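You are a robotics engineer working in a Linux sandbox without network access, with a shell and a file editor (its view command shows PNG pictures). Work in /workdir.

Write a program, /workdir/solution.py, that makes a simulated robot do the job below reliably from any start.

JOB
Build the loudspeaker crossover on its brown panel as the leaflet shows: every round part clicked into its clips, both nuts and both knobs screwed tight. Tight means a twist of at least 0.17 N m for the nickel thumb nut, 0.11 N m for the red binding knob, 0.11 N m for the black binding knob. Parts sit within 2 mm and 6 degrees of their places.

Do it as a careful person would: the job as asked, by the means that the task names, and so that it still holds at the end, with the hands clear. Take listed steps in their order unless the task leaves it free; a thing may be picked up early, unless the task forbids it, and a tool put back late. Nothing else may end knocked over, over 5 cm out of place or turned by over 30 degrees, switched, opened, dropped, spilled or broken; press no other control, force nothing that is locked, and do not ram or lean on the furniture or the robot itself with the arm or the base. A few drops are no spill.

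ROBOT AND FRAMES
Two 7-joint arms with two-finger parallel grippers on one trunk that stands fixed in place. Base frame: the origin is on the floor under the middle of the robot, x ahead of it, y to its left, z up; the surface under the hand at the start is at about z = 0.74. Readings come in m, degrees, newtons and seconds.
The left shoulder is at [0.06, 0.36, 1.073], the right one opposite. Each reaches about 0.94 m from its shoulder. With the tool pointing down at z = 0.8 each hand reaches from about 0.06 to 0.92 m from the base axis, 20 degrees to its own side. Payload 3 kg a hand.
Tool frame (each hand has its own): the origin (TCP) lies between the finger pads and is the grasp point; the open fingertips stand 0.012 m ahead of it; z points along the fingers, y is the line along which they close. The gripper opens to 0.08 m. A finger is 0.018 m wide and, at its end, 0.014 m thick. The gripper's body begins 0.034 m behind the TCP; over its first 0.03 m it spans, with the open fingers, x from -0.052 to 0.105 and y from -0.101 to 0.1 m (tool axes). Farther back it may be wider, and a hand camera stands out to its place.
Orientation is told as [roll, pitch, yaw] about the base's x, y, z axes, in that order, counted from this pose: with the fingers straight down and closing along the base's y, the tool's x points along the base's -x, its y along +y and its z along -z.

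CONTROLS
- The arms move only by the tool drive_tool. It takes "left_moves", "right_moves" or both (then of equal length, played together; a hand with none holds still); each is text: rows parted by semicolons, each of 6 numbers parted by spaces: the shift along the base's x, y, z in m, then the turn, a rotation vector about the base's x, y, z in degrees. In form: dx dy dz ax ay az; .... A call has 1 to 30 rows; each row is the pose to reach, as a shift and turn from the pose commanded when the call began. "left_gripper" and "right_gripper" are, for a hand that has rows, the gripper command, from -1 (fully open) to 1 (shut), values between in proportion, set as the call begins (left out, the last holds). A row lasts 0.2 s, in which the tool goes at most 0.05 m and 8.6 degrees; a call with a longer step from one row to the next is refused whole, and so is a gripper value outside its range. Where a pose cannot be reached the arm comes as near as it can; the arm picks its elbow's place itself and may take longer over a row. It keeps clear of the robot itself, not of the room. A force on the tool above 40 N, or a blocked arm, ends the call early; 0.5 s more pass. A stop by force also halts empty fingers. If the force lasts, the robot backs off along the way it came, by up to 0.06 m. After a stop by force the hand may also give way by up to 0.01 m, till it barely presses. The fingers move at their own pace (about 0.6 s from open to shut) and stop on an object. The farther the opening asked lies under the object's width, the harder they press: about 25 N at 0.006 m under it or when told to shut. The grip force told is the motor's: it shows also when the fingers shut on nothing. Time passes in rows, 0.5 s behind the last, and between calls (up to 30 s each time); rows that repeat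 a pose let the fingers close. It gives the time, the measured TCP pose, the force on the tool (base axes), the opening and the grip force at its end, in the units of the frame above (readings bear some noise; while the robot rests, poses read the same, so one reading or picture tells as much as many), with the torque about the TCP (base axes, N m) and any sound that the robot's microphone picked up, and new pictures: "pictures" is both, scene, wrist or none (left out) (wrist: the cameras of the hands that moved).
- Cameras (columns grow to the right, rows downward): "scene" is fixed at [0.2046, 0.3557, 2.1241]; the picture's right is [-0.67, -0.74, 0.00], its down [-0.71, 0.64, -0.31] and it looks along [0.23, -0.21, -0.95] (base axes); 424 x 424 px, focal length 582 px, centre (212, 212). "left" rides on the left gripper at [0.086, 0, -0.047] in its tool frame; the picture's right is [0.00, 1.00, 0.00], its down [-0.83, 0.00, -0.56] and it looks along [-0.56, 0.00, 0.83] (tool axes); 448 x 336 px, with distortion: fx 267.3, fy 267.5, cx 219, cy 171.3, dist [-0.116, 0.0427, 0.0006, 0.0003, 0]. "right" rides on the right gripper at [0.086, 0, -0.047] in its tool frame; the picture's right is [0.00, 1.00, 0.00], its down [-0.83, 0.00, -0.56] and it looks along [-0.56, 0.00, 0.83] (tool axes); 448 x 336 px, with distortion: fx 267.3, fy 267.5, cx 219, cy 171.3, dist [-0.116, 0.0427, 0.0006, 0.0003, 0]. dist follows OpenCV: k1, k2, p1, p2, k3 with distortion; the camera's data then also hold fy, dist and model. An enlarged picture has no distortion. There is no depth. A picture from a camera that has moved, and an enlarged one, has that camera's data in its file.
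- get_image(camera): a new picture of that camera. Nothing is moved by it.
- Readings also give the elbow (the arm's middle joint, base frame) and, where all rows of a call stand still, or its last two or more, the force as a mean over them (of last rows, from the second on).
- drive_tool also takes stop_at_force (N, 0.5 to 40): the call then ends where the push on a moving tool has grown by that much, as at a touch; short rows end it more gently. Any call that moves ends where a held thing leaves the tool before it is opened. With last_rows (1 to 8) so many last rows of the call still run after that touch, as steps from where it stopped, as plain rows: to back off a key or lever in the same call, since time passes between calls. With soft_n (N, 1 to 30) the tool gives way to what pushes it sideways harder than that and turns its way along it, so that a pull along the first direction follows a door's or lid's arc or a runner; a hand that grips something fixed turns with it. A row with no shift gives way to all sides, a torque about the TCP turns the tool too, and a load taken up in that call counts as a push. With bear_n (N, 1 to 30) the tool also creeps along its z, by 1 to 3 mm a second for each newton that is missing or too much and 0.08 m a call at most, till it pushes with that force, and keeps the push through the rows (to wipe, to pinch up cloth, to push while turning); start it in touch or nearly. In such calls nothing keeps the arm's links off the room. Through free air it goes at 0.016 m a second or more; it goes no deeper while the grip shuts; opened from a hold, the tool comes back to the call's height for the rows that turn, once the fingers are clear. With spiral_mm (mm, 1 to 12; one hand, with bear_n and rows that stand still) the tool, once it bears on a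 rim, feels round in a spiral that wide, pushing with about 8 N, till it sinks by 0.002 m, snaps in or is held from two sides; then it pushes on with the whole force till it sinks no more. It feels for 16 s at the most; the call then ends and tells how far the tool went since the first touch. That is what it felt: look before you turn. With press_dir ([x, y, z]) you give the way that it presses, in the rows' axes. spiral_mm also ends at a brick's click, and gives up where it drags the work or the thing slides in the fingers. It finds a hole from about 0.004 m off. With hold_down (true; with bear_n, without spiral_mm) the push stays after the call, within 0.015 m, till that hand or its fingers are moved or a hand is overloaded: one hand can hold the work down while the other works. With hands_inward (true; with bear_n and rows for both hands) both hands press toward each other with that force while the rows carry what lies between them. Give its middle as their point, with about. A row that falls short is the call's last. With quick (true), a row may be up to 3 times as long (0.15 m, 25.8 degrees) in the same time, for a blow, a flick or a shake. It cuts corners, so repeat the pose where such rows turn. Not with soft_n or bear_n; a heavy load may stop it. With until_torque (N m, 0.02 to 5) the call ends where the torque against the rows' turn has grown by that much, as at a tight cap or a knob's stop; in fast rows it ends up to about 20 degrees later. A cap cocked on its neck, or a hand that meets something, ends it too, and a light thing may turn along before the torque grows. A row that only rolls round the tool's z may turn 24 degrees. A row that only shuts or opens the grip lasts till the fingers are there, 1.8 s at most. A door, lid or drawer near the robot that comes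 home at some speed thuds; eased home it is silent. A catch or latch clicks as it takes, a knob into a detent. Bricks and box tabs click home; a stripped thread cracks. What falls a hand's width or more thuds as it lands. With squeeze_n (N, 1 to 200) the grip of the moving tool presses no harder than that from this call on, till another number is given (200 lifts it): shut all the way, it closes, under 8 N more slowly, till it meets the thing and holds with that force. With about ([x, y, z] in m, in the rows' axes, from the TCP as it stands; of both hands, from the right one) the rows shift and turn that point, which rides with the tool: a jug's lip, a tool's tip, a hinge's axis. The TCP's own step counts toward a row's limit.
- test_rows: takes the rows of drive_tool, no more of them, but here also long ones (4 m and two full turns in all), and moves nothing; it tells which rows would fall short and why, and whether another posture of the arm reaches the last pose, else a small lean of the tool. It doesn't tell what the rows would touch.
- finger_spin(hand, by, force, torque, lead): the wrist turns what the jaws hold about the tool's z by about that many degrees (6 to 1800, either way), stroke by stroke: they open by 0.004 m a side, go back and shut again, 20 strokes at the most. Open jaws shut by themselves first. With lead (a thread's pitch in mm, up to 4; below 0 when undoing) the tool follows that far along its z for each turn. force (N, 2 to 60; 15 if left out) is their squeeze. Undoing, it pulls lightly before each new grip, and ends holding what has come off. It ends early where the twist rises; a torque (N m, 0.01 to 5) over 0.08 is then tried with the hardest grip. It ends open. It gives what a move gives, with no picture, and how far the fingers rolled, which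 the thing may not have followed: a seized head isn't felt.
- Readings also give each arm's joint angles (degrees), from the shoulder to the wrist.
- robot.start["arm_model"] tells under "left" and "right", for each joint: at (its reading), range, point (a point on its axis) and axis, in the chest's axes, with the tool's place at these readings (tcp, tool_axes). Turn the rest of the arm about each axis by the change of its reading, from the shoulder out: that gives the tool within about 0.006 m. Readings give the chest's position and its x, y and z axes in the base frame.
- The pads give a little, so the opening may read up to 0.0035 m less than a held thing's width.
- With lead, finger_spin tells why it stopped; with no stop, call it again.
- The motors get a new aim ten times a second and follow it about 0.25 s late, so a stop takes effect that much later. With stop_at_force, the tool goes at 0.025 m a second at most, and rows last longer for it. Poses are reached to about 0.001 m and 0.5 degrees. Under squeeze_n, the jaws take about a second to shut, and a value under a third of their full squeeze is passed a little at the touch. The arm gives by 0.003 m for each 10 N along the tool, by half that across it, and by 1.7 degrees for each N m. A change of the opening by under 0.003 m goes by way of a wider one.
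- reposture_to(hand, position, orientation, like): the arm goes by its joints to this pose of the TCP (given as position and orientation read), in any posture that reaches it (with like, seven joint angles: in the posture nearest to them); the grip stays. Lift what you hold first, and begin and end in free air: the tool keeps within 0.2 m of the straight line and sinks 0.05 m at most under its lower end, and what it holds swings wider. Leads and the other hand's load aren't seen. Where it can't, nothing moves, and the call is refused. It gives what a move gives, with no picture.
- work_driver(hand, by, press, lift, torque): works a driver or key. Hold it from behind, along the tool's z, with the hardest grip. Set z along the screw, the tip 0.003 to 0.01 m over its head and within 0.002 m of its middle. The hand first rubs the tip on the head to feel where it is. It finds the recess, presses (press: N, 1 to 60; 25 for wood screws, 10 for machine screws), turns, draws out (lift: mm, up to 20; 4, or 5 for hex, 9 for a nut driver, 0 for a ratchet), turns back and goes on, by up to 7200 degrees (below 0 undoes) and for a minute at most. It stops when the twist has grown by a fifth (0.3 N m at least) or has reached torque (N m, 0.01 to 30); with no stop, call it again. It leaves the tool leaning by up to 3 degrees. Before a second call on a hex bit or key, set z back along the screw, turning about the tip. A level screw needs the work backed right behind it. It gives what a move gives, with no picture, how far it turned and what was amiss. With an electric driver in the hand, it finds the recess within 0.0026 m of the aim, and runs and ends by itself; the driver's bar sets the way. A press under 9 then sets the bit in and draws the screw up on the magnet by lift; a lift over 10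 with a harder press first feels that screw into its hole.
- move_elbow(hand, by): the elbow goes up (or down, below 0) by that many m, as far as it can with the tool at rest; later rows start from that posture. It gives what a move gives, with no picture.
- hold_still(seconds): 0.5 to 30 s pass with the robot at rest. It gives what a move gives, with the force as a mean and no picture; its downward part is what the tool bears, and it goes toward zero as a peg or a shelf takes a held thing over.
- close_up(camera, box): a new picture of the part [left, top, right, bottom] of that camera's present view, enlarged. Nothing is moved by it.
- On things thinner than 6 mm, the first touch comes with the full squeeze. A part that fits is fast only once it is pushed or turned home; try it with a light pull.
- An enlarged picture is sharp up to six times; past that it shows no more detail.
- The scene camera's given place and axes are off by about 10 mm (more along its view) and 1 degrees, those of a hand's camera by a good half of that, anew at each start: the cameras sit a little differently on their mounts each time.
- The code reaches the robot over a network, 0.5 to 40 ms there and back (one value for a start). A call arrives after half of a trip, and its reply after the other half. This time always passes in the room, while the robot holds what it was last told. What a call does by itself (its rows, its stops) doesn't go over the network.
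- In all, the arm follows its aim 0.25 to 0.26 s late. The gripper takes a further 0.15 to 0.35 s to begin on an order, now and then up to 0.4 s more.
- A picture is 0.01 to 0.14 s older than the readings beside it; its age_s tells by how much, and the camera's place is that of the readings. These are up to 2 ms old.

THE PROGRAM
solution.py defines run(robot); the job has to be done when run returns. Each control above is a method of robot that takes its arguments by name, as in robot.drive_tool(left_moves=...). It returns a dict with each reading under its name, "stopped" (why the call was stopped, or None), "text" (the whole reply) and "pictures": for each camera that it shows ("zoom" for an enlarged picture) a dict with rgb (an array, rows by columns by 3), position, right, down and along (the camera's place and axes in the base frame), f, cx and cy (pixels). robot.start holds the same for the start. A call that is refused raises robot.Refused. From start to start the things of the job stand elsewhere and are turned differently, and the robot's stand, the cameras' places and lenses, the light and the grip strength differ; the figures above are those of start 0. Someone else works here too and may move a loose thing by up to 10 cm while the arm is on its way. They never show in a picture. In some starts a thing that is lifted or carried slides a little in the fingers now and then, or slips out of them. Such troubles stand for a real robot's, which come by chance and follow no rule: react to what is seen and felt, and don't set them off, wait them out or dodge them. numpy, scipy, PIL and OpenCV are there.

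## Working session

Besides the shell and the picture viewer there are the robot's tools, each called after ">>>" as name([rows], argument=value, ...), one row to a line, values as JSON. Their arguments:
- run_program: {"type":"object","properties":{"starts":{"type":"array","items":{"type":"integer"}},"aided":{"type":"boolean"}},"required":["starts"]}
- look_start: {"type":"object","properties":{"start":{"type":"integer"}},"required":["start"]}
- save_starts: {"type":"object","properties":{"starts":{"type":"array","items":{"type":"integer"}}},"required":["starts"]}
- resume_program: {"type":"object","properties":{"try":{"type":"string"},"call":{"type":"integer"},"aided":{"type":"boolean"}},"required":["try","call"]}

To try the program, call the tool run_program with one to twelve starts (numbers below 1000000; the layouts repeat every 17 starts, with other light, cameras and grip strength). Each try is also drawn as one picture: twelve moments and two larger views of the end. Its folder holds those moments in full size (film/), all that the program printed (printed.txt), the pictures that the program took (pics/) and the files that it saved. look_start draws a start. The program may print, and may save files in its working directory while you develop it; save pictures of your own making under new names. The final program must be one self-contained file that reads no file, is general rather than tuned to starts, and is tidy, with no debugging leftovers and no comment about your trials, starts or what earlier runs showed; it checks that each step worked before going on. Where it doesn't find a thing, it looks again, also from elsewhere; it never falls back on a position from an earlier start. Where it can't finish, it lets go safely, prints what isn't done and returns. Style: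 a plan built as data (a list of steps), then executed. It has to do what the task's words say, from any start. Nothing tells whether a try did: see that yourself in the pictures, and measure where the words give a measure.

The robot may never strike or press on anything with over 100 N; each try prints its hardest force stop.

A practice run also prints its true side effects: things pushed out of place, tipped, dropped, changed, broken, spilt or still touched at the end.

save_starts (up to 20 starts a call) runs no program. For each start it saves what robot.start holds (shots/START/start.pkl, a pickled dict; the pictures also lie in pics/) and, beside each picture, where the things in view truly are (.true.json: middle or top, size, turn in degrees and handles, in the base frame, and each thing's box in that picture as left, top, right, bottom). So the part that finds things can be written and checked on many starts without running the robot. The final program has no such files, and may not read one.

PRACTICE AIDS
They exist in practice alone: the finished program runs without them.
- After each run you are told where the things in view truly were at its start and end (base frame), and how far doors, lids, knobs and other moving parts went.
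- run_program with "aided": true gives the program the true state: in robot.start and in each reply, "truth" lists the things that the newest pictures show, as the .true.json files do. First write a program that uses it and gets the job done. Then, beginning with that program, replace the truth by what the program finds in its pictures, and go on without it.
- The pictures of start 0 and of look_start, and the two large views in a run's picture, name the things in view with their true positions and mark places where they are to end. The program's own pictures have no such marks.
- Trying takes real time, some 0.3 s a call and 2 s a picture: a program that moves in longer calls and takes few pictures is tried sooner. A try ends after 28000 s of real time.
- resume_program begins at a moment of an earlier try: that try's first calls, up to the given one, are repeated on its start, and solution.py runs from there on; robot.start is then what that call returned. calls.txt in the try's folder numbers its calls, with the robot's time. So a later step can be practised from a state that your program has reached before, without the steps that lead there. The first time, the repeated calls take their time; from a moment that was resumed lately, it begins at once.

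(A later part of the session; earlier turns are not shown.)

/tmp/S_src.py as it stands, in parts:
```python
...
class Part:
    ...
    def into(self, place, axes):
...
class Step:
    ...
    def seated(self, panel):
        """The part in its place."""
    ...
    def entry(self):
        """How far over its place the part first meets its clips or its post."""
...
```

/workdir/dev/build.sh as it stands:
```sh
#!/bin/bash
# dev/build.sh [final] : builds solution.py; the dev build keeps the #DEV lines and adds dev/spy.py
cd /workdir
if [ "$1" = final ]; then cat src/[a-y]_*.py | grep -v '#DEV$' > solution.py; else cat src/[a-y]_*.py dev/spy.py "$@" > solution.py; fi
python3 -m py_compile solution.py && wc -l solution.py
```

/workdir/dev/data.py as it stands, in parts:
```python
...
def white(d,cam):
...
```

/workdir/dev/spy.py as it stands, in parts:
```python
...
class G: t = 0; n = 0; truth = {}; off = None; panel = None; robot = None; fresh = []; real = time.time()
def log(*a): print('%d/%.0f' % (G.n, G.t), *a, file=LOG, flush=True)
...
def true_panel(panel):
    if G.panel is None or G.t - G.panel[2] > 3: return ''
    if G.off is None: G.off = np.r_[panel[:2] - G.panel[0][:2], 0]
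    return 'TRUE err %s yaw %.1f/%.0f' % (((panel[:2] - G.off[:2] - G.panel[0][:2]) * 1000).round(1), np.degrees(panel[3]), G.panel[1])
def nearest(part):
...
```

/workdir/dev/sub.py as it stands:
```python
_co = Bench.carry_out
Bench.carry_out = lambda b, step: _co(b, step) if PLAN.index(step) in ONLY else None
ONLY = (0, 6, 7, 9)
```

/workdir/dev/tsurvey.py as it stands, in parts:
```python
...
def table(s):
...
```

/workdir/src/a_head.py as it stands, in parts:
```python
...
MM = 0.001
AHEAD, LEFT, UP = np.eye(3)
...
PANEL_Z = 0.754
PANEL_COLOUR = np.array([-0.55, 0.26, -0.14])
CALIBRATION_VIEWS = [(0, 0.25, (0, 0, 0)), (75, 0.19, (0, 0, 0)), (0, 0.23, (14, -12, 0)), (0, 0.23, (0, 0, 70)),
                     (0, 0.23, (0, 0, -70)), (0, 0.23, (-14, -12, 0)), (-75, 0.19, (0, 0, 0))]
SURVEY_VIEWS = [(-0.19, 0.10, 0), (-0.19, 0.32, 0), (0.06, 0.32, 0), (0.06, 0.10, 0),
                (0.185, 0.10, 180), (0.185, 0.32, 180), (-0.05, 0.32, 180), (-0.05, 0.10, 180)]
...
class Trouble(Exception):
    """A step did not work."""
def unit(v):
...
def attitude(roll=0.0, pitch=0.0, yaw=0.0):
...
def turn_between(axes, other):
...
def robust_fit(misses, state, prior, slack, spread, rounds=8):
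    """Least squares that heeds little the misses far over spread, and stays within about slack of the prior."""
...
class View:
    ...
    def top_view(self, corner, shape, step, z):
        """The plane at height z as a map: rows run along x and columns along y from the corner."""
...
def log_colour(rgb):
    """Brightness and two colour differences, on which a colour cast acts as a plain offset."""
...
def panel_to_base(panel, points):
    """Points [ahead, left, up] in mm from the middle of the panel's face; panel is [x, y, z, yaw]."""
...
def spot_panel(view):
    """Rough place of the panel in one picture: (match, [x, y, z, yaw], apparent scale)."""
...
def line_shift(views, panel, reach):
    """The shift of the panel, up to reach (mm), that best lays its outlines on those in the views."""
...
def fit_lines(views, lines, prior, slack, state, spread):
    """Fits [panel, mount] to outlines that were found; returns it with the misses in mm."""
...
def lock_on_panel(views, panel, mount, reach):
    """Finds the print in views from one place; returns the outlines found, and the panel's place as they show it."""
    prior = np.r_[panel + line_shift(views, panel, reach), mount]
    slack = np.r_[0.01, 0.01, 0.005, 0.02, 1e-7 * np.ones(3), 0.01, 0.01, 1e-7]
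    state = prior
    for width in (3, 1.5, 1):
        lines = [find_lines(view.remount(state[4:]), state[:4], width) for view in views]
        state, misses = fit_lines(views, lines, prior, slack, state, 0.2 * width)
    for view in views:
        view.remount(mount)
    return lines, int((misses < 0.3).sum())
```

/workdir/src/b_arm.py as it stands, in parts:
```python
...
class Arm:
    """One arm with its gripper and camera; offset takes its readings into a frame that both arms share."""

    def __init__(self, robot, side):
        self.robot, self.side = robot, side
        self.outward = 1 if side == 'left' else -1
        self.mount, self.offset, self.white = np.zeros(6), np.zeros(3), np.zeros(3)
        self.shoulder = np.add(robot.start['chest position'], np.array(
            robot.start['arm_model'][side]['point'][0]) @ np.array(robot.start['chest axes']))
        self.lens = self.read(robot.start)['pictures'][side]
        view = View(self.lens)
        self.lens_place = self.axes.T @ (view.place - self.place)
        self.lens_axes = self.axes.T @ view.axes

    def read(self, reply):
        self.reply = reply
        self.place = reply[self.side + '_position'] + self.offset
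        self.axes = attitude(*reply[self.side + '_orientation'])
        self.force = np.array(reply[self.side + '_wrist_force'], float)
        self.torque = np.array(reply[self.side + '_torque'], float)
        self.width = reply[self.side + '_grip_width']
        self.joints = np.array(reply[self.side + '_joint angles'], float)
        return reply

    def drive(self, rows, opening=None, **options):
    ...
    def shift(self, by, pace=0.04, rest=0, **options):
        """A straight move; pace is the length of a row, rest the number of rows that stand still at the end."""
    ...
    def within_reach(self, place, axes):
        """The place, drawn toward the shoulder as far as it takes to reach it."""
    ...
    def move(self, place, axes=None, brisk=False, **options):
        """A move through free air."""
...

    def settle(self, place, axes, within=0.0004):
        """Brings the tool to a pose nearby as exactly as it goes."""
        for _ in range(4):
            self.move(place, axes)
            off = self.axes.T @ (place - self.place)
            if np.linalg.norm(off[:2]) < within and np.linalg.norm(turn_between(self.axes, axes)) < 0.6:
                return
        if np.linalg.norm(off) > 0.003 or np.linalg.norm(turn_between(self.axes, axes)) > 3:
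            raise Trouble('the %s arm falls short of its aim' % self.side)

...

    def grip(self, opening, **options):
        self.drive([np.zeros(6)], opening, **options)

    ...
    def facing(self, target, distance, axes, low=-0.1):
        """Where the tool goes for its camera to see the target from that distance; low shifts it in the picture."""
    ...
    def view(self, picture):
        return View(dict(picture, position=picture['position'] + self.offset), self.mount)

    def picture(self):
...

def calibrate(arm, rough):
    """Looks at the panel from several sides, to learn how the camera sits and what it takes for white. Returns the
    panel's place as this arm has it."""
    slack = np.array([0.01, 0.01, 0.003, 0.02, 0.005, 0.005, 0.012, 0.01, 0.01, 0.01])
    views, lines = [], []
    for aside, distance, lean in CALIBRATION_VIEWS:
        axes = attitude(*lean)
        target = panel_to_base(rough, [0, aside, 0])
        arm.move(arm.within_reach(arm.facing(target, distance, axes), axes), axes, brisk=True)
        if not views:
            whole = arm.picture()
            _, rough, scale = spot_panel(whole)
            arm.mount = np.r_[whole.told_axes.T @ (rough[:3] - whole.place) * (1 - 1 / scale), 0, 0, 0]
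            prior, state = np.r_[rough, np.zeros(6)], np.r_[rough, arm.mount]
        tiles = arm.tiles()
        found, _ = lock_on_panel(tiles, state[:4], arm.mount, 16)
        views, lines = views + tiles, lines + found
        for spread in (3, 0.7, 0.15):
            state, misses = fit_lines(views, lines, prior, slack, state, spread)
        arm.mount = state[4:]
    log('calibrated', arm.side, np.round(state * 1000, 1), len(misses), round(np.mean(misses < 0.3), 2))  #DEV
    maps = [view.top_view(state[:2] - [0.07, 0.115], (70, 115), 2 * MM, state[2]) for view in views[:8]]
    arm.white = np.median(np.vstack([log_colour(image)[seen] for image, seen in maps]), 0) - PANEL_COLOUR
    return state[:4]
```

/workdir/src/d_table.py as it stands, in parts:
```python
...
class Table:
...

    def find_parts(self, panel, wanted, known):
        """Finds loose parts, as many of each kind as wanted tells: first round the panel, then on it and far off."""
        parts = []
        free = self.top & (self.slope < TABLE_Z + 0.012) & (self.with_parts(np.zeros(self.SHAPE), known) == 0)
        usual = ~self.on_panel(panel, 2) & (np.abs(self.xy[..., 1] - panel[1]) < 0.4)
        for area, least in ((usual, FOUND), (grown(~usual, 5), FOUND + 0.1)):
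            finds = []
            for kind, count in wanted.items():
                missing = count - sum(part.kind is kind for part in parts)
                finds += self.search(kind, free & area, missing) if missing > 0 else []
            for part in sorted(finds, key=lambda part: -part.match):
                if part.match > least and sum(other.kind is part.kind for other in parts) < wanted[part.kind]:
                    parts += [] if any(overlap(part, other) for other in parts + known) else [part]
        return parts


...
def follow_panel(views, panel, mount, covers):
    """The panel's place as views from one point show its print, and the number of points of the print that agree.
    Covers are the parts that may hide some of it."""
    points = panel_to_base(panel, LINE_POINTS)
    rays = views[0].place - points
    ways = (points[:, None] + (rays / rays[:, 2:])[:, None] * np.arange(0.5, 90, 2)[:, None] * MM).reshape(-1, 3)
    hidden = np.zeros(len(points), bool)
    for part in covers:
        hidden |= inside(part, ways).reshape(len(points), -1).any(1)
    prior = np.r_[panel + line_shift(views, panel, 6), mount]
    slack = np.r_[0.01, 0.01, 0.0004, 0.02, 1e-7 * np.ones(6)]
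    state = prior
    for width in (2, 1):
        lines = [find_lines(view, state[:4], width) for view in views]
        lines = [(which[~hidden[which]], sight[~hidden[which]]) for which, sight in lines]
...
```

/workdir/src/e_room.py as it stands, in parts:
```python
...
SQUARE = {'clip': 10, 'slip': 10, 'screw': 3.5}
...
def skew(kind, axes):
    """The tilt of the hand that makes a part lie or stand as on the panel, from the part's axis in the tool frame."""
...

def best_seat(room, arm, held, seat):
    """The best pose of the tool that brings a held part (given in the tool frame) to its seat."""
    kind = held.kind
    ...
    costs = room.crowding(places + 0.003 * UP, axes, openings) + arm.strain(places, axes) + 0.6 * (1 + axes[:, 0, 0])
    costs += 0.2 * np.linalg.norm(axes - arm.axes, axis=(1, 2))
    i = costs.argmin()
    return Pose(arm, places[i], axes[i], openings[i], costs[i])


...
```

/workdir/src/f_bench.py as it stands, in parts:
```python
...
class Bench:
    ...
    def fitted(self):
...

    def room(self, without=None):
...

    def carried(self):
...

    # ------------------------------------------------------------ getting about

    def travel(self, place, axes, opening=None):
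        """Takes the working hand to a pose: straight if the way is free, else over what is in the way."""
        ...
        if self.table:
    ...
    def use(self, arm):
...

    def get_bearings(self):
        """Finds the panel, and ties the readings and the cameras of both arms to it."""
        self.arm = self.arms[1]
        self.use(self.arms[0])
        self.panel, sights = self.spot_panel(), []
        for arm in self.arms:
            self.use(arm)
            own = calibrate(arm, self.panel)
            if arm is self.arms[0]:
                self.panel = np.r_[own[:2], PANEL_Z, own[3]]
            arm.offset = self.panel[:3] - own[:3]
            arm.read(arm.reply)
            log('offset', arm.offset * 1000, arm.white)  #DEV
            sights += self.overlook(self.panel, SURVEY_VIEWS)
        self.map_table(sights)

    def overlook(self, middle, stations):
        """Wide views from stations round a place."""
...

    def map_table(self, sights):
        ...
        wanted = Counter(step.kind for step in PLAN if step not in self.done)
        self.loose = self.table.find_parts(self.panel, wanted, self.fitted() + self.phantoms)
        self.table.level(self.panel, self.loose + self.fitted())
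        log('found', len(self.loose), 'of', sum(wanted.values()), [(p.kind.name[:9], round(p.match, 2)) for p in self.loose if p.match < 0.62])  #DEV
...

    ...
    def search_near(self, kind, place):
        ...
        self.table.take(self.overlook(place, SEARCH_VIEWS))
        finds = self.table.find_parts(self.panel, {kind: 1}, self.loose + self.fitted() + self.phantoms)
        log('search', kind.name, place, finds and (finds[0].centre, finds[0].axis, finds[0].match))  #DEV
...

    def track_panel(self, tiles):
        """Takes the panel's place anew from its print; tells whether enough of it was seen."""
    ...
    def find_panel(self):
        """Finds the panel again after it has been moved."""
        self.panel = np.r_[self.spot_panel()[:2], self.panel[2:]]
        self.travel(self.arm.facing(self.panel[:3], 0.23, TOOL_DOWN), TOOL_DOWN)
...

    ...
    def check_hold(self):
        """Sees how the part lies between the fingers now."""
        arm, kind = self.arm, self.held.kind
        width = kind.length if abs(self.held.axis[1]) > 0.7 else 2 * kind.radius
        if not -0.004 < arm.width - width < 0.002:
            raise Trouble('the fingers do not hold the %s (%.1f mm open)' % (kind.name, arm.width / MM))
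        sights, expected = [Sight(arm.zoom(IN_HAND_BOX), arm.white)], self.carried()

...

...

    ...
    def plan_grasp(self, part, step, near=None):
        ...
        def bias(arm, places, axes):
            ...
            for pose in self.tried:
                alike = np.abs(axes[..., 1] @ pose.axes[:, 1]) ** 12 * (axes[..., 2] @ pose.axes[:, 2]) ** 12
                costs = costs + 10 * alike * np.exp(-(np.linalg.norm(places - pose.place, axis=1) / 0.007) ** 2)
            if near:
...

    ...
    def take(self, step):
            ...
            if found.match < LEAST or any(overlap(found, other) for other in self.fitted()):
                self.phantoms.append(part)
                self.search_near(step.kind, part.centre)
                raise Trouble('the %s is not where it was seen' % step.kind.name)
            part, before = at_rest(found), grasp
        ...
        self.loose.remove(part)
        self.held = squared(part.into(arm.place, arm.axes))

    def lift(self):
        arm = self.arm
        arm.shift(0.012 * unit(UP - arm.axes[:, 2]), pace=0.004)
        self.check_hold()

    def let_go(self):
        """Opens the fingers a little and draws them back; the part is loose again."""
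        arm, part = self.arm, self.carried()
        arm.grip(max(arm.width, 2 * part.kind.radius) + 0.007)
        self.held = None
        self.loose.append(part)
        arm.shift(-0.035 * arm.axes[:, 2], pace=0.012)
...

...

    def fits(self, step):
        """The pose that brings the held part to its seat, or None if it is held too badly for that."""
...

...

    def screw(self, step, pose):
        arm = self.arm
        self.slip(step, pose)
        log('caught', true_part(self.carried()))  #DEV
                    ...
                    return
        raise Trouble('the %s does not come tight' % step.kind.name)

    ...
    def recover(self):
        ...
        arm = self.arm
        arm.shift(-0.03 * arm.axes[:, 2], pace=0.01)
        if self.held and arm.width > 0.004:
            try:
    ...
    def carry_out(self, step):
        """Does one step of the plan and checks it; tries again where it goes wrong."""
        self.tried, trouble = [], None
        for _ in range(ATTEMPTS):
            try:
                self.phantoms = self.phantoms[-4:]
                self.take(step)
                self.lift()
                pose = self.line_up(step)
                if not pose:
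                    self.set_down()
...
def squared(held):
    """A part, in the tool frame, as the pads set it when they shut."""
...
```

```bash
cd /workdir
python3 - <<'E'
def sub(f,a,b):
    s=open(f).read(); assert s.count(a)==1,(f,a,s.count(a)); open(f,'w').write(s.replace(a,b))
def cut(f,a,b,new):
    s=open(f).read(); i=s.index(a); j=s.index(b,i) if b else len(s); open(f,'w').write(s[:i]+new+s[j:])
f='src/b_arm.py'
sub(f,'"""One arm with its gripper and camera; offset takes its readings into a frame that both arms share."""','"""One arm with its gripper and camera. The camera\'s told place is off by bias in the base frame, and by mount in\n    its own axes; white is what it shows for a neutral grey."""')
sub(f,"self.mount, self.offset, self.white =","self.mount, self.bias, self.white =")
sub(f,"self.place = reply[self.side + '_position'] + self.offset","self.place = np.array(reply[self.side + '_position'], float)")
sub(f,"position=picture['position'] + self.offset","position=picture['position'] - self.bias")
sub(f,"        self.torque = np.array(reply[self.side + '_torque'], float)\n","")
cut(f,"    def settle(","    def grip(",'''    def drift(self, place, axes):
        """The shift and turn to a pose nearby, less those that are too fine for the joints."""
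        by = np.r_[place - self.place, turn_between(self.axes, axes)]
        return by * (np.abs(by) > np.repeat([0.00035, 0.35], 3))

    def settle(self, place, axes, within=0.0005):
        """Brings the tool to a pose nearby as exactly as it goes."""
        for _ in range(5):
            by = self.drift(place, axes)
            if np.linalg.norm(np.cross(by[:3], axes[:, 2])) < within and np.abs(by * [1, 1, 1, 0, 0, 0]).max() < 0.002 \\
                    and np.linalg.norm(by[3:]) < 0.7:
                return
            count = math.ceil(max(np.linalg.norm(by[:3]) / 0.01, np.linalg.norm(by[3:]) / 6))
            self.drive(np.linspace(0, by, count + 1)[1:])
        by = self.drift(place, axes)
        if np.linalg.norm(by[:3]) > 0.003 or np.linalg.norm(by[3:]) > 3:
            raise Trouble('the %s arm falls short of its aim' % self.side)

    def creep(self, place, axes, way, stride, pace, force):
        """Feels its way to a pose, putting its drift right after each stride. Tells whether it met something."""
        unloaded = self.force
        for _ in range(math.ceil((place - self.place) @ way / stride) + 1):
            left = (place - self.place) @ way
            if left < 0.0005:
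                break
            by = 0.8 * self.drift(place - left * way, axes) + np.r_[min(left, stride) * way, 0, 0, 0]
            count = math.ceil(max(np.linalg.norm(by[:3]) / pace, np.linalg.norm(by[3:]) / 4))
            reply = self.drive(np.linspace(0, by, count + 1)[1:], stop_at_force=force)
            if reply['stopped'] or (unloaded - self.force) @ way > force:
                return True
        return False

''')
cut(f,"def calibrate(",None,'''def calibrate(arm, rough):
    """Looks at the panel from several sides, to learn how the camera sits and what it takes for white. Returns the
    panel's place, or None where the views do not agree."""
    slack = np.array([0.01, 0.01, 0.002, 0.02, 0.005, 0.005, 0.012, 0.01, 0.01, 0.01])
    views, lines, stations = [], [], []
    arm.bias, arm.mount = np.zeros(3), np.zeros(6)
    for aside, distance, lean in CALIBRATION_VIEWS:
        axes = attitude(*lean)
        arm.move(arm.within_reach(arm.facing(panel_to_base(rough, [0, aside, 0]), distance, axes), axes), axes, True)
        whole = arm.view(arm.drive([np.zeros(6)], pictures='wrist')['pictures'][arm.side])
        stations.append((whole.told_place - arm.place, arm.axes))
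        if not views:
            _, rough, scale = spot_panel(whole)
            arm.mount = np.r_[whole.told_axes.T @ (rough[:3] - whole.place) * (1 - 1 / scale), 0, 0, 0]
            prior, state = np.r_[rough, np.zeros(6)], np.r_[rough, arm.mount]
        tiles = arm.tiles()
        views, lines = views + tiles, lines + lock_on_panel(tiles, state[:4], arm.mount, 16)
        for spread in (3, 0.7, 0.15):
            state, misses = fit_lines(views, lines, prior, slack, state, spread)
        arm.mount = state[4:]

    start = np.r_[0, 0, 0, arm.lens_place]
    arm.bias, arm.lens_place = robust_fit(lambda x: np.concatenate([x[:3] + axes @ x[3:] - out for out, axes in stations]),
                                          start, start, np.repeat([0.001, 0.005], 3), 0.0003).reshape(2, 3)
    for view in views:
        view.told_place = view.told_place - arm.bias
    slack[2] = 0.00001
    for spread in (2, 0.5, 0.15):
        state, misses = fit_lines(views, lines, prior, slack, state, spread)
    arm.mount = state[4:]
    log('calibrated', arm.side, np.round(state * 1000, 1), len(misses), round(np.mean(misses < 0.3), 2), (arm.bias * 1000).round(1), (arm.lens_place * 1000).round(1))  #DEV
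    if len(misses) < 600 or np.mean(misses < 0.3) < 0.65:
        return None
    maps = [view.top_view(state[:2] - [0.07, 0.115], (70, 115), 2 * MM, state[2]) for view in views[:8]]
    arm.white = np.median(np.vstack([log_colour(image)[seen] for image, seen in maps]), 0) - PANEL_COLOUR
    return np.r_[state[:2], PANEL_Z, state[3]]
''')
f='src/a_head.py'
sub(f,'''returns the outlines found, and the panel's place as they show it."""''','''returns the outlines found in each."""''')
sub(f,"        state, misses = fit_lines(views, lines, prior, slack, state, 0.2 * width)\n    for view","        state, _ = fit_lines(views, lines, prior, slack, state, 0.2 * width)\n    for view")
sub(f,"    return lines, int((misses < 0.3).sum())","    return lines")
f='src/d_table.py'
sub(f,'''    def find_parts(self, panel, wanted, known):
        """Finds loose parts, as many of each kind as wanted tells: first round the panel, then on it and far off."""''','''    def find_parts(self, panel, wanted, known, phantoms):
        """Finds loose parts, as many of each kind as wanted tells: first round the panel, then on it and far off.
        Phantoms are earlier finds that a closer look did not bear out."""''')
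sub(f,'''            for part in sorted(finds, key=lambda part: -part.match):
                if part.match > least and''','''            for part in finds:
                part.match -= 0.12 * sum(ghost.kind is part.kind and np.linalg.norm(ghost.centre - part.centre) < 0.008
                                         for ghost in phantoms)
            for part in sorted(finds, key=lambda part: -part.match):
                if part.match > least and''')
sub(f,"line_shift(views, panel, 6)","line_shift(views, panel, 8)")
f='src/e_room.py'
sub(f,'''def best_seat(room, arm, held, seat):
    """The best pose of the tool that brings a held part (given in the tool frame) to its seat."""''','''def best_seat(room, arm, held, seat, inertia=0.2):
    """The best pose of the tool that brings a held part (given in the tool frame) to its seat; inertia is the cost of
    turning the hand from where it is."""''')
sub(f,"costs += 0.2 * np.linalg.norm(axes - arm.axes, axis=(1, 2))\n    i = costs.argmin()","i = (costs + inertia * np.linalg.norm(axes - arm.axes, axis=(1, 2))).argmin()")
f='src/f_bench.py'
cut(f,"    def get_bearings(","    def overlook(",'''    def get_bearings(self):
        """Finds the panel, calibrates each camera on it, and maps the table."""
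        self.arm, sights = self.arms[1], []
        for arm in self.arms:
            self.use(arm)
            for attempt in range(3):
                found = calibrate(arm, self.spot_panel() if attempt or self.panel is None else self.panel)
                if found is not None:
                    break
            else:
                raise Trouble('the %s camera cannot be calibrated on the panel' % arm.side)
            self.panel = found
            sights += self.overlook(self.panel, SURVEY_VIEWS)
        self.map_table(sights)

''')
sub(f,"self.fitted() + self.phantoms)\n        self.table.level","self.fitted(), self.phantoms)\n        self.table.level")
sub(f,"self.loose + self.fitted() + self.phantoms)","self.loose + self.fitted(), self.phantoms)")
sub(f,"self.panel = np.r_[self.spot_panel()[:2], self.panel[2:]]","self.panel = self.spot_panel()")
sub(f,'''        arm, kind = self.arm, self.held.kind
        width = kind.length if abs(self.held.axis[1]) > 0.7 else 2 * kind.radius
        if not -0.004 < arm.width - width < 0.002:
            raise Trouble('the fingers do not hold the %s (%.1f mm open)' % (kind.name, arm.width / MM))
''','''        arm, kind = self.arm, self.held.kind
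        if not self.holds():
            raise Trouble('the %s has slipped in the fingers' % kind.name)
''')
sub(f,'''    # ------------------------------------------------------------ getting about
''','''    def holds(self):
        """Whether the fingers stand as far apart as the held part is wide."""
        kind = self.held.kind
        return -0.0045 < self.arm.width - (kind.length if abs(self.held.axis[1]) > 0.7 else 2 * kind.radius) < 0.002

    # ------------------------------------------------------------ getting about
''')
sub(f,'''                alike = np.abs(axes[..., 1] @ pose.axes[:, 1]) ** 12 * (axes[..., 2] @ pose.axes[:, 2]) ** 12
                costs = costs + 10 * alike''','''                closing = axes[..., 1] @ pose.axes[:, 1]
                alike = (closing * (axes[..., 2] @ pose.axes[:, 2])) ** 12
                costs = costs + (7 + 2 * closing) * alike''')
sub(f,'''                self.phantoms.append(part)
''','''                self.phantoms.append(part)
                self.tried.append(grasp)
''')
cut(f,"        self.held = squared(part.into(","    def let_go(",'''        self.held = squared(part.into(arm.place, arm.axes))
        if not self.holds():
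            width = arm.width
            self.let_go(grasp.opening)
            raise Trouble('the fingers shut to %.0f mm, not on the %s' % (width / MM, step.kind.name))

    def lift(self):
        arm = self.arm
        if arm.shift(0.012 * unit(UP - arm.axes[:, 2]), pace=0.004, stop_at_force=10)['stopped'] and self.holds():
            raise Trouble('the %s is caught on something' % self.let_go().kind.name)
        self.check_hold()

''')
sub(f,'''    def let_go(self):''','''    def let_go(self, opening=0):''')
sub(f,"arm.grip(max(arm.width, 2 * part.kind.radius) + 0.007)","arm.grip(max(arm.width + 0.0075, opening))")
cut(f,"    def fits(","    def screw(",'''    def fits(self, step, inertia):
        """The pose that brings the held part to its seat, or None if it is held too badly for that."""
        held, pose = self.held, best_seat(self.room(), self.arm, self.held, step.seated(self.panel), inertia)
        good = abs(skew(held.kind, held.axis)) < SQUARE[step.action] and abs(held.axis[1]) < 0.7
        return pose if good and pose.cost < 25 and abs(held.centre[0]) < (0.007 if held.kind.rod else 0.003) else None

    def started(self, step):
        """Whether the held part is already some way into its clips or on its post."""
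        part, seat = self.carried(), step.seated(self.panel)
        off = part.centre - seat.centre
        return np.linalg.norm(off[:2]) < 0.003 and off[2] < step.entry() - 0.002 and abs(part.axis @ seat.axis) > 0.98

    def line_up(self, step):
        """Lifts the held part and brings it just over its clips or its post. Returns the pose at its seat, or None."""
        arm = self.arm
        self.lift()
        pose = self.fits(step, 0.2)
        if pose:
            self.travel(pose.place + (step.entry() + 0.03) * UP, pose.axes)
            if not self.track_panel(arm.tiles()):
                self.find_panel()
                return self.line_up(step)
            self.check_hold()
            pose = self.fits(step, 100)
        if pose:
            arm.move(pose.place + (step.entry() + 0.004) * UP, pose.axes)
            self.check_hold()
            pose = self.fits(step, 100)
        if pose:
            arm.settle(pose.place + (step.entry() + 0.003) * UP, pose.axes)
        return pose

    def clip(self, step, pose):
        """Presses a round part into its clips."""
        arm = self.arm
        arm.creep(pose.place + step.entry() * UP, pose.axes, -UP, 0.004, 0.0015, 3)
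        met = arm.creep(pose.place - 0.001 * UP, pose.axes, -UP, 0.03, 0.001, 15)
        log('clip', met, ((arm.place - pose.place) * 1000).round(1), arm.force)  #DEV
        arm.shift(arm.force * [0.1, 0.1, 0.2] * MM)

    def slip(self, step, pose):
        """Lowers a part down its post till it rests."""
        arm = self.arm
        for _ in range(8):
            height = arm.place[2]
            met = arm.creep(pose.place - 0.0005 * UP, pose.axes, -UP, 0.003, 0.001, 3.5)
            log('slip', met, ((arm.place - pose.place) * 1000).round(1), arm.force)  #DEV
            if not met or arm.place[2] > height - 0.0006 or arm.place[2] < pose.place[2] + 0.0025:
                break
        if arm.place[2] - pose.place[2] > step.entry() - 0.0015:
            raise Trouble('the %s missed its post' % step.kind.name)

''')
sub(f,'''    def screw(self, step, pose):
''','''    def screw(self, step, pose):
        """Sets a nut or knob on its post, runs it down stroke by stroke and tightens it."""
''')
sub(f,"        raise Trouble('the %s does not come tight' % step.kind.name)","        self.held = seat.into(arm.place, arm.axes)\n        raise Trouble('the %s does not come tight' % self.let_go().kind.name)")
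sub(f,'''        arm.shift(-0.03 * arm.axes[:, 2], pace=0.01)
        if self.held and arm.width > 0.004:''','''        if self.held and arm.shift(-0.02 * arm.axes[:, 2], pace=0.004, stop_at_force=8)['stopped'] and self.holds():
            self.let_go()
        if not self.held:
            arm.shift(-0.02 * arm.axes[:, 2], pace=0.01)
        if self.held and arm.width > 0.004:''')
sub(f,'''                self.lift()
                pose = self.line_up(step)
                if not pose:''','''                pose = self.started(step) and self.fits(step, 100) or self.line_up(step)
                if not pose:''')
sub(f,'''        self.tried, trouble = [], None''','''        self.tried, self.phantoms, trouble = [], [], None''')
sub(f,'''                self.phantoms = self.phantoms[-4:]
''','')
sub('dev/spy.py',"    if G.off is None: G.off = np.r_[panel[:2] - G.panel[0][:2], 0]\n","    G.off = np.zeros(3)\n")
E
dev/build.sh
```

```text
1745 solution.py
```

>>> run_program(starts=[0,2,9,12,13,16], aided=true)

```text
start 0: the program ran to its end; ended at 214 s after 268 calls; force stops 0; side effects: none; picture: runs/021_start0/film.png
truly, at the start (base frame, m): large air coil middle [0.677, -0.163, 0.765], turned -90.0 degrees; clamp disc middle [0.607, -0.163, 0.762], turned -90.0 degrees; small air coil middle [0.43, -0.216, 0.75], turned 150.0 degrees; clamp disc middle [0.607, -0.251, 0.762], turned -90.0 degrees; red post collar middle [0.511, -0.241, 0.756], turned 110.0 degrees; black post collar middle [0.795, -0.261, 0.744], turned 165.0 degrees; green power resistor middle [0.575, 0.411, 0.747], turned 48.0 degrees; blue film capacitor middle [0.752, 0.387, 0.748], turned -126.0 degrees; white speaker fuse middle [0.546, 0.295, 0.759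], turned 112.0 degrees; yellow film capacitor middle [0.433, 0.229, 0.753], turned -109.0 degrees; red tweeter capacitor middle [0.742, 0.25, 0.75], turned 49.0 degrees; green power resistor middle [0.625, 0.398, 0.747], turned 60.0 degrees; iron-cored coil middle [0.71, 0.151, 0.752], turned 62.0 degrees; nickel thumb nut middle [0.69, 0.032, 0.747], turned 47.0 degrees; nickel thumb nut middle [0.472, -0.302, 0.747], turned 122.0 degrees; red binding knob middle [0.717, -0.301, 0.749], turned 82.0 degrees
truly, at the end (base frame, m): large air coil middle [0.677, -0.163, 0.765], turned -90.0 degrees; clamp disc middle [0.607, -0.163, 0.762], turned -90.0 degrees; small air coil middle [0.43, -0.216, 0.75], turned 150.0 degrees; clamp disc middle [0.607, -0.251, 0.762], turned -90.0 degrees; red post collar middle [0.511, -0.241, 0.756], turned 110.0 degrees; black post collar middle [0.795, -0.261, 0.744], turned 165.0 degrees; green power resistor middle [0.575, 0.411, 0.747], turned 48.0 degrees; blue film capacitor middle [0.752, 0.387, 0.748], turned -126.0 degrees; white speaker fuse middle [0.543, 0.303, 0.759], turned 115.0 degrees; yellow film capacitor middle [0.433, 0.229, 0.753], turned -109.0 degrees; red tweeter capacitor middle [0.742, 0.25, 0.75], turned 49.0 degrees; green power resistor middle [0.622, 0.406, 0.747], turned 56.0 degrees; iron-cored coil middle [0.71, 0.151, 0.752], turned 62.0 degrees; nickel thumb nut middle [0.69, 0.032, 0.747], turned 47.0 degrees; nickel thumb nut middle [0.472, -0.302, 0.747], turned 122.0 degrees; red binding knob middle [0.717, -0.301, 0.749], turned 82.0 degrees
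the fingers met something beside the white speaker fuse; trying again
the fingers met something beside the white speaker fuse; trying again
the fingers shut to 50 mm, not on the white speaker fuse; trying again
the fingers met something beside the white speaker fuse; trying again
the fingers shut to 51 mm, not on the white speaker fuse; trying again
the fingers met something beside the white speaker fuse; trying again
the fingers shut to 51 mm, not on the white speaker fuse; trying again
the fingers met something beside the white speaker fuse; trying again
Stopped: the fingers met something beside the white speaker fuse.
Not done: white speaker fuse, green power resistor, green power resistor, blue film capacitor, red tweeter capacitor, iron-cored coil, yellow film capacitor, black post collar, red post collar, black binding knob, red binding knob, large air coil, small air coil, clamp disc, clamp disc, nickel thumb nut, nickel thumb nut.

start 2: the program ran to its end; ended at 356 s after 429 calls; force stops 0; side effects: none; picture: runs/021_start2/film.png
truly, at the start (base frame, m): large air coil middle [0.69, -0.191, 0.765], turned -90.0 degrees; clamp disc middle [0.62, -0.191, 0.762], turned -90.0 degrees; small air coil middle [0.737, -0.075, 0.75], turned -125.0 degrees; clamp disc middle [0.621, -0.279, 0.762], turned -90.0 degrees; red post collar middle [0.572, -0.265, 0.756], turned -169.0 degrees; black post collar middle [0.385, 0.082, 0.744], turned 24.0 degrees; green power resistor middle [0.484, 0.295, 0.759], turned 143.0 degrees; blue film capacitor middle [0.724, 0.181, 0.748], turned -105.0 degrees; white speaker fuse middle [0.663, 0.411, 0.747], turned 40.0 degrees; yellow film capacitor middle [0.433, 0.211, 0.753], turned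 117.0 degrees; red tweeter capacitor middle [0.593, 0.399, 0.75], turned -76.0 degrees; green power resistor middle [0.448, 0.398, 0.747], turned -78.0 degrees; iron-cored coil middle [0.733, 0.063, 0.752], turned -143.0 degrees; nickel thumb nut middle [0.445, -0.113, 0.747], turned -88.0 degrees; nickel thumb nut middle [0.694, -0.249, 0.759], turned -98.0 degrees; red binding knob middle [0.748, -0.319, 0.749], turned 78.0 degrees
truly, at the end (base frame, m): large air coil middle [0.69, -0.191, 0.765], turned -90.0 degrees; clamp disc middle [0.62, -0.191, 0.762], turned -90.0 degrees; small air coil middle [0.737, -0.075, 0.75], turned -125.0 degrees; clamp disc middle [0.621, -0.279, 0.762], turned -90.0 degrees; red post collar middle [0.572, -0.265, 0.756], turned -169.0 degrees; green power resistor middle [0.4, -0.047, 0.747], turned -91.0 degrees; blue film capacitor middle [0.724, 0.181, 0.748], turned -105.0 degrees; white speaker fuse middle [0.494, -0.046, 0.766], turned -90.0 degrees; red tweeter capacitor middle [0.593, 0.399, 0.75], turned -76.0 degrees; green power resistor middle [0.531, -0.047, 0.766], turned -90.0 degrees; iron-cored coil middle [0.733, 0.063, 0.752], turned -143.0 degrees; nickel thumb nut middle [0.445, -0.113, 0.747], turned -88.0 degrees; nickel thumb nut middle [0.694, -0.249, 0.759], turned -98.0 degrees; red binding knob middle [0.748, -0.319, 0.749], turned 78.0 degrees; black binding knob middle [0.476, -0.278, 0.749], turned -37.0 degrees; brass thumb nut middle [0.503, 0.517, 0.759], turned -90.0 degrees
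the white speaker fuse does not sit in its place; trying again
the green power resistor does not sit in its place; trying again
the green power resistor does not sit in its place; trying again
the fingers met something beside the green power resistor; trying again
the fingers met something beside the green power resistor; trying again
the fingers met something beside the green power resistor; trying again
the fingers met something beside the green power resistor; trying again
the fingers met something beside the green power resistor; trying again
the fingers met something beside the green power resistor; trying again
the fingers met something beside the green power resistor; trying again
Stopped: the fingers met something beside the green power resistor.
Not done: green power resistor, blue film capacitor, red tweeter capacitor, iron-cored coil, yellow film capacitor, black post collar, red post collar, black binding knob, red binding knob, large air coil, small air coil, clamp disc, clamp disc, nickel thumb nut, nickel thumb nut.

start 9: the program ran to its end; ended at 707 s after 838 calls; force stops 0; side effects: none; picture: runs/021_start9/film.png
truly, at the start (base frame, m): large air coil middle [0.725, -0.221, 0.762], turned -101.0 degrees; clamp disc middle [0.607, -0.263, 0.762], turned -90.0 degrees; small air coil middle [0.461, -0.406, 0.75], turned 136.0 degrees; clamp disc middle [0.607, -0.351, 0.762], turned -90.0 degrees; red post collar middle [0.728, -0.021, 0.744], turned -119.0 degrees; black post collar middle [0.716, -0.41, 0.744], turned 1.0 degrees; green power resistor middle [0.774, 0.26, 0.747], turned 125.0 degrees; blue film capacitor middle [0.414, -0.001, 0.748], turned 74.0 degrees; white speaker fuse middle [0.457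, 0.167, 0.747], turned -78.0 degrees; yellow film capacitor middle [0.458, 0.266, 0.759], turned 169.0 degrees; red tweeter capacitor middle [0.608, 0.175, 0.762], turned 68.0 degrees; green power resistor middle [0.775, 0.113, 0.747], turned 90.0 degrees; iron-cored coil middle [0.616, 0.281, 0.752], turned -179.0 degrees; nickel thumb nut middle [0.427, -0.337, 0.747], turned -28.0 degrees; nickel thumb nut middle [0.692, -0.068, 0.747], turned 35.0 degrees; red binding knob middle [0.743, -0.325, 0.749], turned -22.0 degrees
truly, at the end (base frame, m): large air coil middle [0.725, -0.221, 0.762], turned -101.0 degrees; clamp disc middle [0.607, -0.263, 0.762], turned -90.0 degrees; small air coil middle [0.461, -0.406, 0.75], turned 136.0 degrees; clamp disc middle [0.607, -0.351, 0.762], turned -90.0 degrees; red post collar middle [0.728, -0.021, 0.744], turned -119.0 degrees; black post collar middle [0.716, -0.41, 0.744], turned 1.0 degrees; green power resistor middle [0.532, -0.147, 0.766], turned 90.0 degrees; blue film capacitor middle [0.501, -0.061, 0.767], turned 90.0 degrees; white speaker fuse middle [0.495, -0.146, 0.766], turned 90.0 degrees; yellow film capacitor middle [0.394, -0.234, 0.753], turned 121.0 degrees; red tweeter capacitor middle [0.549, -0.06, 0.769], turned 90.0 degrees; green power resistor middle [0.569, -0.147, 0.767], turned -90.0 degrees; iron-cored coil middle [0.497, 0.026, 0.771], turned 89.0 degrees; nickel thumb nut middle [0.427, -0.337, 0.747], turned -28.0 degrees; nickel thumb nut middle [0.692, -0.068, 0.747], turned 35.0 degrees; red binding knob middle [0.743, -0.325, 0.749], turned -22.0 degrees
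the green power resistor does not sit in its place; trying again
the green power resistor does not sit in its place; trying again
the green power resistor does not sit in its place; trying again
the blue film capacitor does not sit in its place; trying again
the blue film capacitor does not sit in its place; trying again
the fingers met something beside the red tweeter capacitor; trying again
the fingers met something beside the iron-cored coil; trying again
the iron-cored coil does not sit in its place; trying again
Stopped: the yellow film capacitor cannot be taken the right way.
Not done: yellow film capacitor, black post collar, red post collar, black binding knob, red binding knob, large air coil, small air coil, clamp disc, clamp disc, nickel thumb nut, nickel thumb nut.

start 12: the program ran to its end; ended at 492 s after 626 calls; force stops 0; side effects: none; picture: runs/021_start12/film.png
truly, at the start (base frame, m): large air coil middle [0.768, 0.053, 0.753], turned -73.0 degrees; clamp disc middle [0.657, -0.063, 0.762], turned -90.0 degrees; small air coil middle [0.772, -0.218, 0.75], turned -70.0 degrees; clamp disc middle [0.657, -0.151, 0.762], turned -90.0 degrees; red post collar middle [0.384, 0.013, 0.744], turned 4.0 degrees; black post collar middle [0.797, -0.099, 0.744], turned -21.0 degrees; green power resistor middle [0.477, 0.472, 0.747], turned -113.0 degrees; blue film capacitor middle [0.701, 0.304, 0.76], turned -137.0 degrees; white speaker fuse middle [0.828, 0.455, 0.747], turned 85.0 degrees; yellow film capacitor middle [0.801, 0.425, 0.753], turned 76.0 degrees; red tweeter capacitor middle [0.789, 0.285, 0.75], turned 0.0 degrees; green power resistor middle [0.458, 0.31, 0.747], turned 5.0 degrees; iron-cored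 coil middle [0.483, 0.373, 0.752], turned 140.0 degrees; nickel thumb nut middle [0.559, -0.202, 0.747], turned -174.0 degrees; nickel thumb nut middle [0.622, -0.227, 0.747], turned 16.0 degrees; red binding knob middle [0.471, -0.061, 0.749], turned 10.0 degrees
truly, at the end (base frame, m): large air coil middle [0.768, 0.053, 0.753], turned -73.0 degrees; clamp disc middle [0.657, -0.063, 0.762], turned -90.0 degrees; small air coil middle [0.772, -0.218, 0.75], turned -70.0 degrees; clamp disc middle [0.657, -0.151, 0.762], turned -90.0 degrees; red post collar middle [0.384, 0.013, 0.744], turned 4.0 degrees; black post collar middle [0.797, -0.099, 0.744], turned -21.0 degrees; green power resistor middle [0.477, 0.472, 0.747], turned -113.0 degrees; blue film capacitor middle [0.701, 0.304, 0.76], turned -137.0 degrees; white speaker fuse middle [0.547, 0.052, 0.772], turned 90.0 degrees; yellow film capacitor middle [0.801, 0.425, 0.753], turned 76.0 degrees; red tweeter capacitor middle [0.789, 0.285, 0.75], turned 0.0 degrees; green power resistor middle [0.458, 0.31, 0.747], turned 5.0 degrees; iron-cored coil middle [0.483, 0.373, 0.752], turned 140.0 degrees; nickel thumb nut middle [0.559, -0.202, 0.747], turned -174.0 degrees; nickel thumb nut middle [0.622, -0.227, 0.747], turned 16.0 degrees; red binding knob middle [0.471, -0.061, 0.749], turned 10.0 degrees
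the fingers met something beside the white speaker fuse; trying again
the white speaker fuse is not where it was seen; trying again
the white speaker fuse is not where it was seen; trying again
the white speaker fuse is not where it was seen; trying again
the white speaker fuse is not where it was seen; trying again
the white speaker fuse is not where it was seen; trying again
the white speaker fuse does not sit in its place; trying again
Stopped: the white speaker fuse does not sit in its place.
Not done: white speaker fuse, green power resistor, green power resistor, blue film capacitor, red tweeter capacitor, iron-cored coil, yellow film capacitor, black post collar, red post collar, black binding knob, red binding knob, large air coil, small air coil, clamp disc, clamp disc, nickel thumb nut, nickel thumb nut.

start 13: the program ran to its end; ended at 609 s after 741 calls; force stops 0; side effects: none; picture: runs/021_start13/film.png
truly, at the start (base frame, m): large air coil middle [0.764, -0.041, 0.753], turned 150.0 degrees; clamp disc middle [0.657, -0.113, 0.762], turned -90.0 degrees; small air coil middle [0.803, -0.255, 0.75], turned -31.0 degrees; clamp disc middle [0.657, -0.201, 0.762], turned -90.0 degrees; red post collar middle [0.757, 0.025, 0.744], turned -85.0 degrees; black post collar middle [0.735, -0.107, 0.756], turned -33.0 degrees; green power resistor middle [0.738, 0.278, 0.759], turned 138.0 degrees; blue film capacitor middle [0.794, 0.194, 0.748], turned -176.0 degrees; white speaker fuse middle [0.762, 0.347, 0.759], turned 66.0 degrees; yellow film capacitor middle [0.521, 0.46, 0.753], turned 26.0 degrees; red tweeter capacitor middle [0.629, 0.453, 0.75], turned 95.0 degrees; green power resistor middle [0.725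, 0.456, 0.747], turned -149.0 degrees; iron-cored coil middle [0.545, 0.371, 0.764], turned -4.0 degrees; nickel thumb nut middle [0.648, -0.267, 0.747], turned 82.0 degrees; nickel thumb nut middle [0.554, -0.218, 0.759], turned -113.0 degrees; red binding knob middle [0.709, -0.17, 0.761], turned 127.0 degrees
truly, at the end (base frame, m): large air coil middle [0.764, -0.041, 0.753], turned 150.0 degrees; clamp disc middle [0.657, -0.113, 0.762], turned -90.0 degrees; small air coil middle [0.803, -0.255, 0.75], turned -31.0 degrees; clamp disc middle [0.657, -0.201, 0.762], turned -90.0 degrees; red post collar middle [0.757, 0.025, 0.744], turned -85.0 degrees; black post collar middle [0.735, -0.107, 0.756], turned -33.0 degrees; green power resistor middle [0.618, 0.003, 0.767], turned 89.0 degrees; blue film capacitor middle [0.551, 0.09, 0.767], turned 89.0 degrees; white speaker fuse middle [0.544, 0.004, 0.767], turned 89.0 degrees; yellow film capacitor middle [0.44, -0.094, 0.753], turned -120.0 degrees; red tweeter capacitor middle [0.599, 0.09, 0.769], turned 89.0 degrees; green power resistor middle [0.581, 0.004, 0.766], turned 89.0 degrees; iron-cored coil middle [0.548, 0.176, 0.771], turned 90.0 degrees; nickel thumb nut middle [0.648, -0.267, 0.747], turned 82.0 degrees; nickel thumb nut middle [0.554, -0.218, 0.759], turned -113.0 degrees; red binding knob middle [0.709, -0.17, 0.761], turned 127.0 degrees
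the white speaker fuse does not sit in its place; trying again
the green power resistor does not sit in its place; trying again
the green power resistor does not sit in its place; trying again
the blue film capacitor does not sit in its place; trying again
the red tweeter capacitor does not sit in its place; trying again
the fingers met something beside the iron-cored coil; trying again
the fingers met something beside the iron-cored coil; trying again
Stopped: the yellow film capacitor cannot be taken the right way.
Not done: yellow film capacitor, black post collar, red post collar, black binding knob, red binding knob, large air coil, small air coil, clamp disc, clamp disc, nickel thumb nut, nickel thumb nut.

start 16: the program ran to its end; ended at 1746 s after 1754 calls; force stops 0; side effects: none; picture: runs/021_start16/film.png
truly, at the start (base frame, m): large air coil middle [0.775, -0.314, 0.753], turned -168.0 degrees; clamp disc middle [0.477, -0.223, 0.762], turned -90.0 degrees; small air coil middle [0.539, -0.327, 0.762], turned -104.0 degrees; clamp disc middle [0.477, -0.311, 0.762], turned -90.0 degrees; red post collar middle [0.336, -0.299, 0.749], turned 96.0 degrees; black post collar middle [0.736, -0.116, 0.744], turned -48.0 degrees; green power resistor middle [0.425, -0.007, 0.747], turned 30.0 degrees; blue film capacitor middle [0.782, 0.275, 0.748], turned 44.0 degrees; white speaker fuse middle [0.701, 0.095, 0.747], turned -81.0 degrees; yellow film capacitor middle [0.752, -0.015, 0.753], turned 94.0 degrees; red tweeter capacitor middle [0.594, 0.33, 0.762], turned 92.0 degrees; green power resistor middle [0.43, 0.219, 0.747], turned -111.0 degrees; iron-cored coil middle [0.677, 0.353, 0.752], turned 19.0 degrees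; nickel thumb nut middle [0.374, -0.341, 0.759], turned -129.0 degrees; nickel thumb nut middle [0.423, -0.228, 0.759], turned 55.0 degrees; red binding knob middle [0.771, -0.255, 0.749], turned -17.0 degrees
truly, at the end (base frame, m): large air coil middle [0.612, 0.076, 0.767], turned 86.0 degrees; clamp disc middle [0.611, 0.076, 0.782], turned -154.0 degrees; small air coil middle [0.614, -0.003, 0.764], turned -106.0 degrees; clamp disc middle [0.614, -0.003, 0.776], turned 167.0 degrees; red post collar middle [0.618, -0.072, 0.758], turned -83.0 degrees; black post collar middle [0.616, -0.118, 0.758], turned -49.0 degrees; green power resistor middle [0.534, -0.096, 0.768], turned 88.0 degrees; blue film capacitor middle [0.506, -0.009, 0.767], turned 88.0 degrees; white speaker fuse middle [0.497, -0.095, 0.766], turned -92.0 degrees; yellow film capacitor middle [0.551, 0.075, 0.772], turned 88.0 degrees; red tweeter capacitor middle [0.554, -0.011, 0.769], turned 88.0 degrees; green power resistor middle [0.571, -0.097, 0.768], turned -92.0 degrees; iron-cored coil middle [0.504, 0.077, 0.771], turned -92.0 degrees; nickel thumb nut middle [0.612, 0.077, 0.792], turned -159.0 degrees; nickel thumb nut middle [0.77, 0.09, 0.752], turned 153.0 degrees; red binding knob middle [0.618, -0.072, 0.771], turned -69.0 degrees
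the white speaker fuse does not sit in its place; trying again
the green power resistor does not sit in its place; trying again
the green power resistor does not sit in its place; trying again
the green power resistor does not sit in its place; trying again
the green power resistor does not sit in its place; trying again
the blue film capacitor does not sit in its place; trying again
the blue film capacitor does not sit in its place; trying again
the red tweeter capacitor does not sit in its place; trying again
the left arm was stopped on its way; trying again
the fingers met something beside the red post collar; trying again
the fingers met something beside the red post collar; trying again
the fingers met something beside the red post collar; trying again
the clamp disc does not sit in its place; trying again
the nickel thumb nut does not come tight; trying again
the nickel thumb nut is not where it was seen; trying again
the nickel thumb nut does not come tight; trying again
the nickel thumb nut is not where it was seen; trying again
the nickel thumb nut does not come tight; trying again
the nickel thumb nut is not where it was seen; trying again
the fingers met something beside the nickel thumb nut; trying again
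the fingers shut to 15 mm, not on the nickel thumb nut; trying again
Stopped: the fingers shut to 15 mm, not on the nickel thumb nut.
Not done: nickel thumb nut, nickel thumb nut.
```

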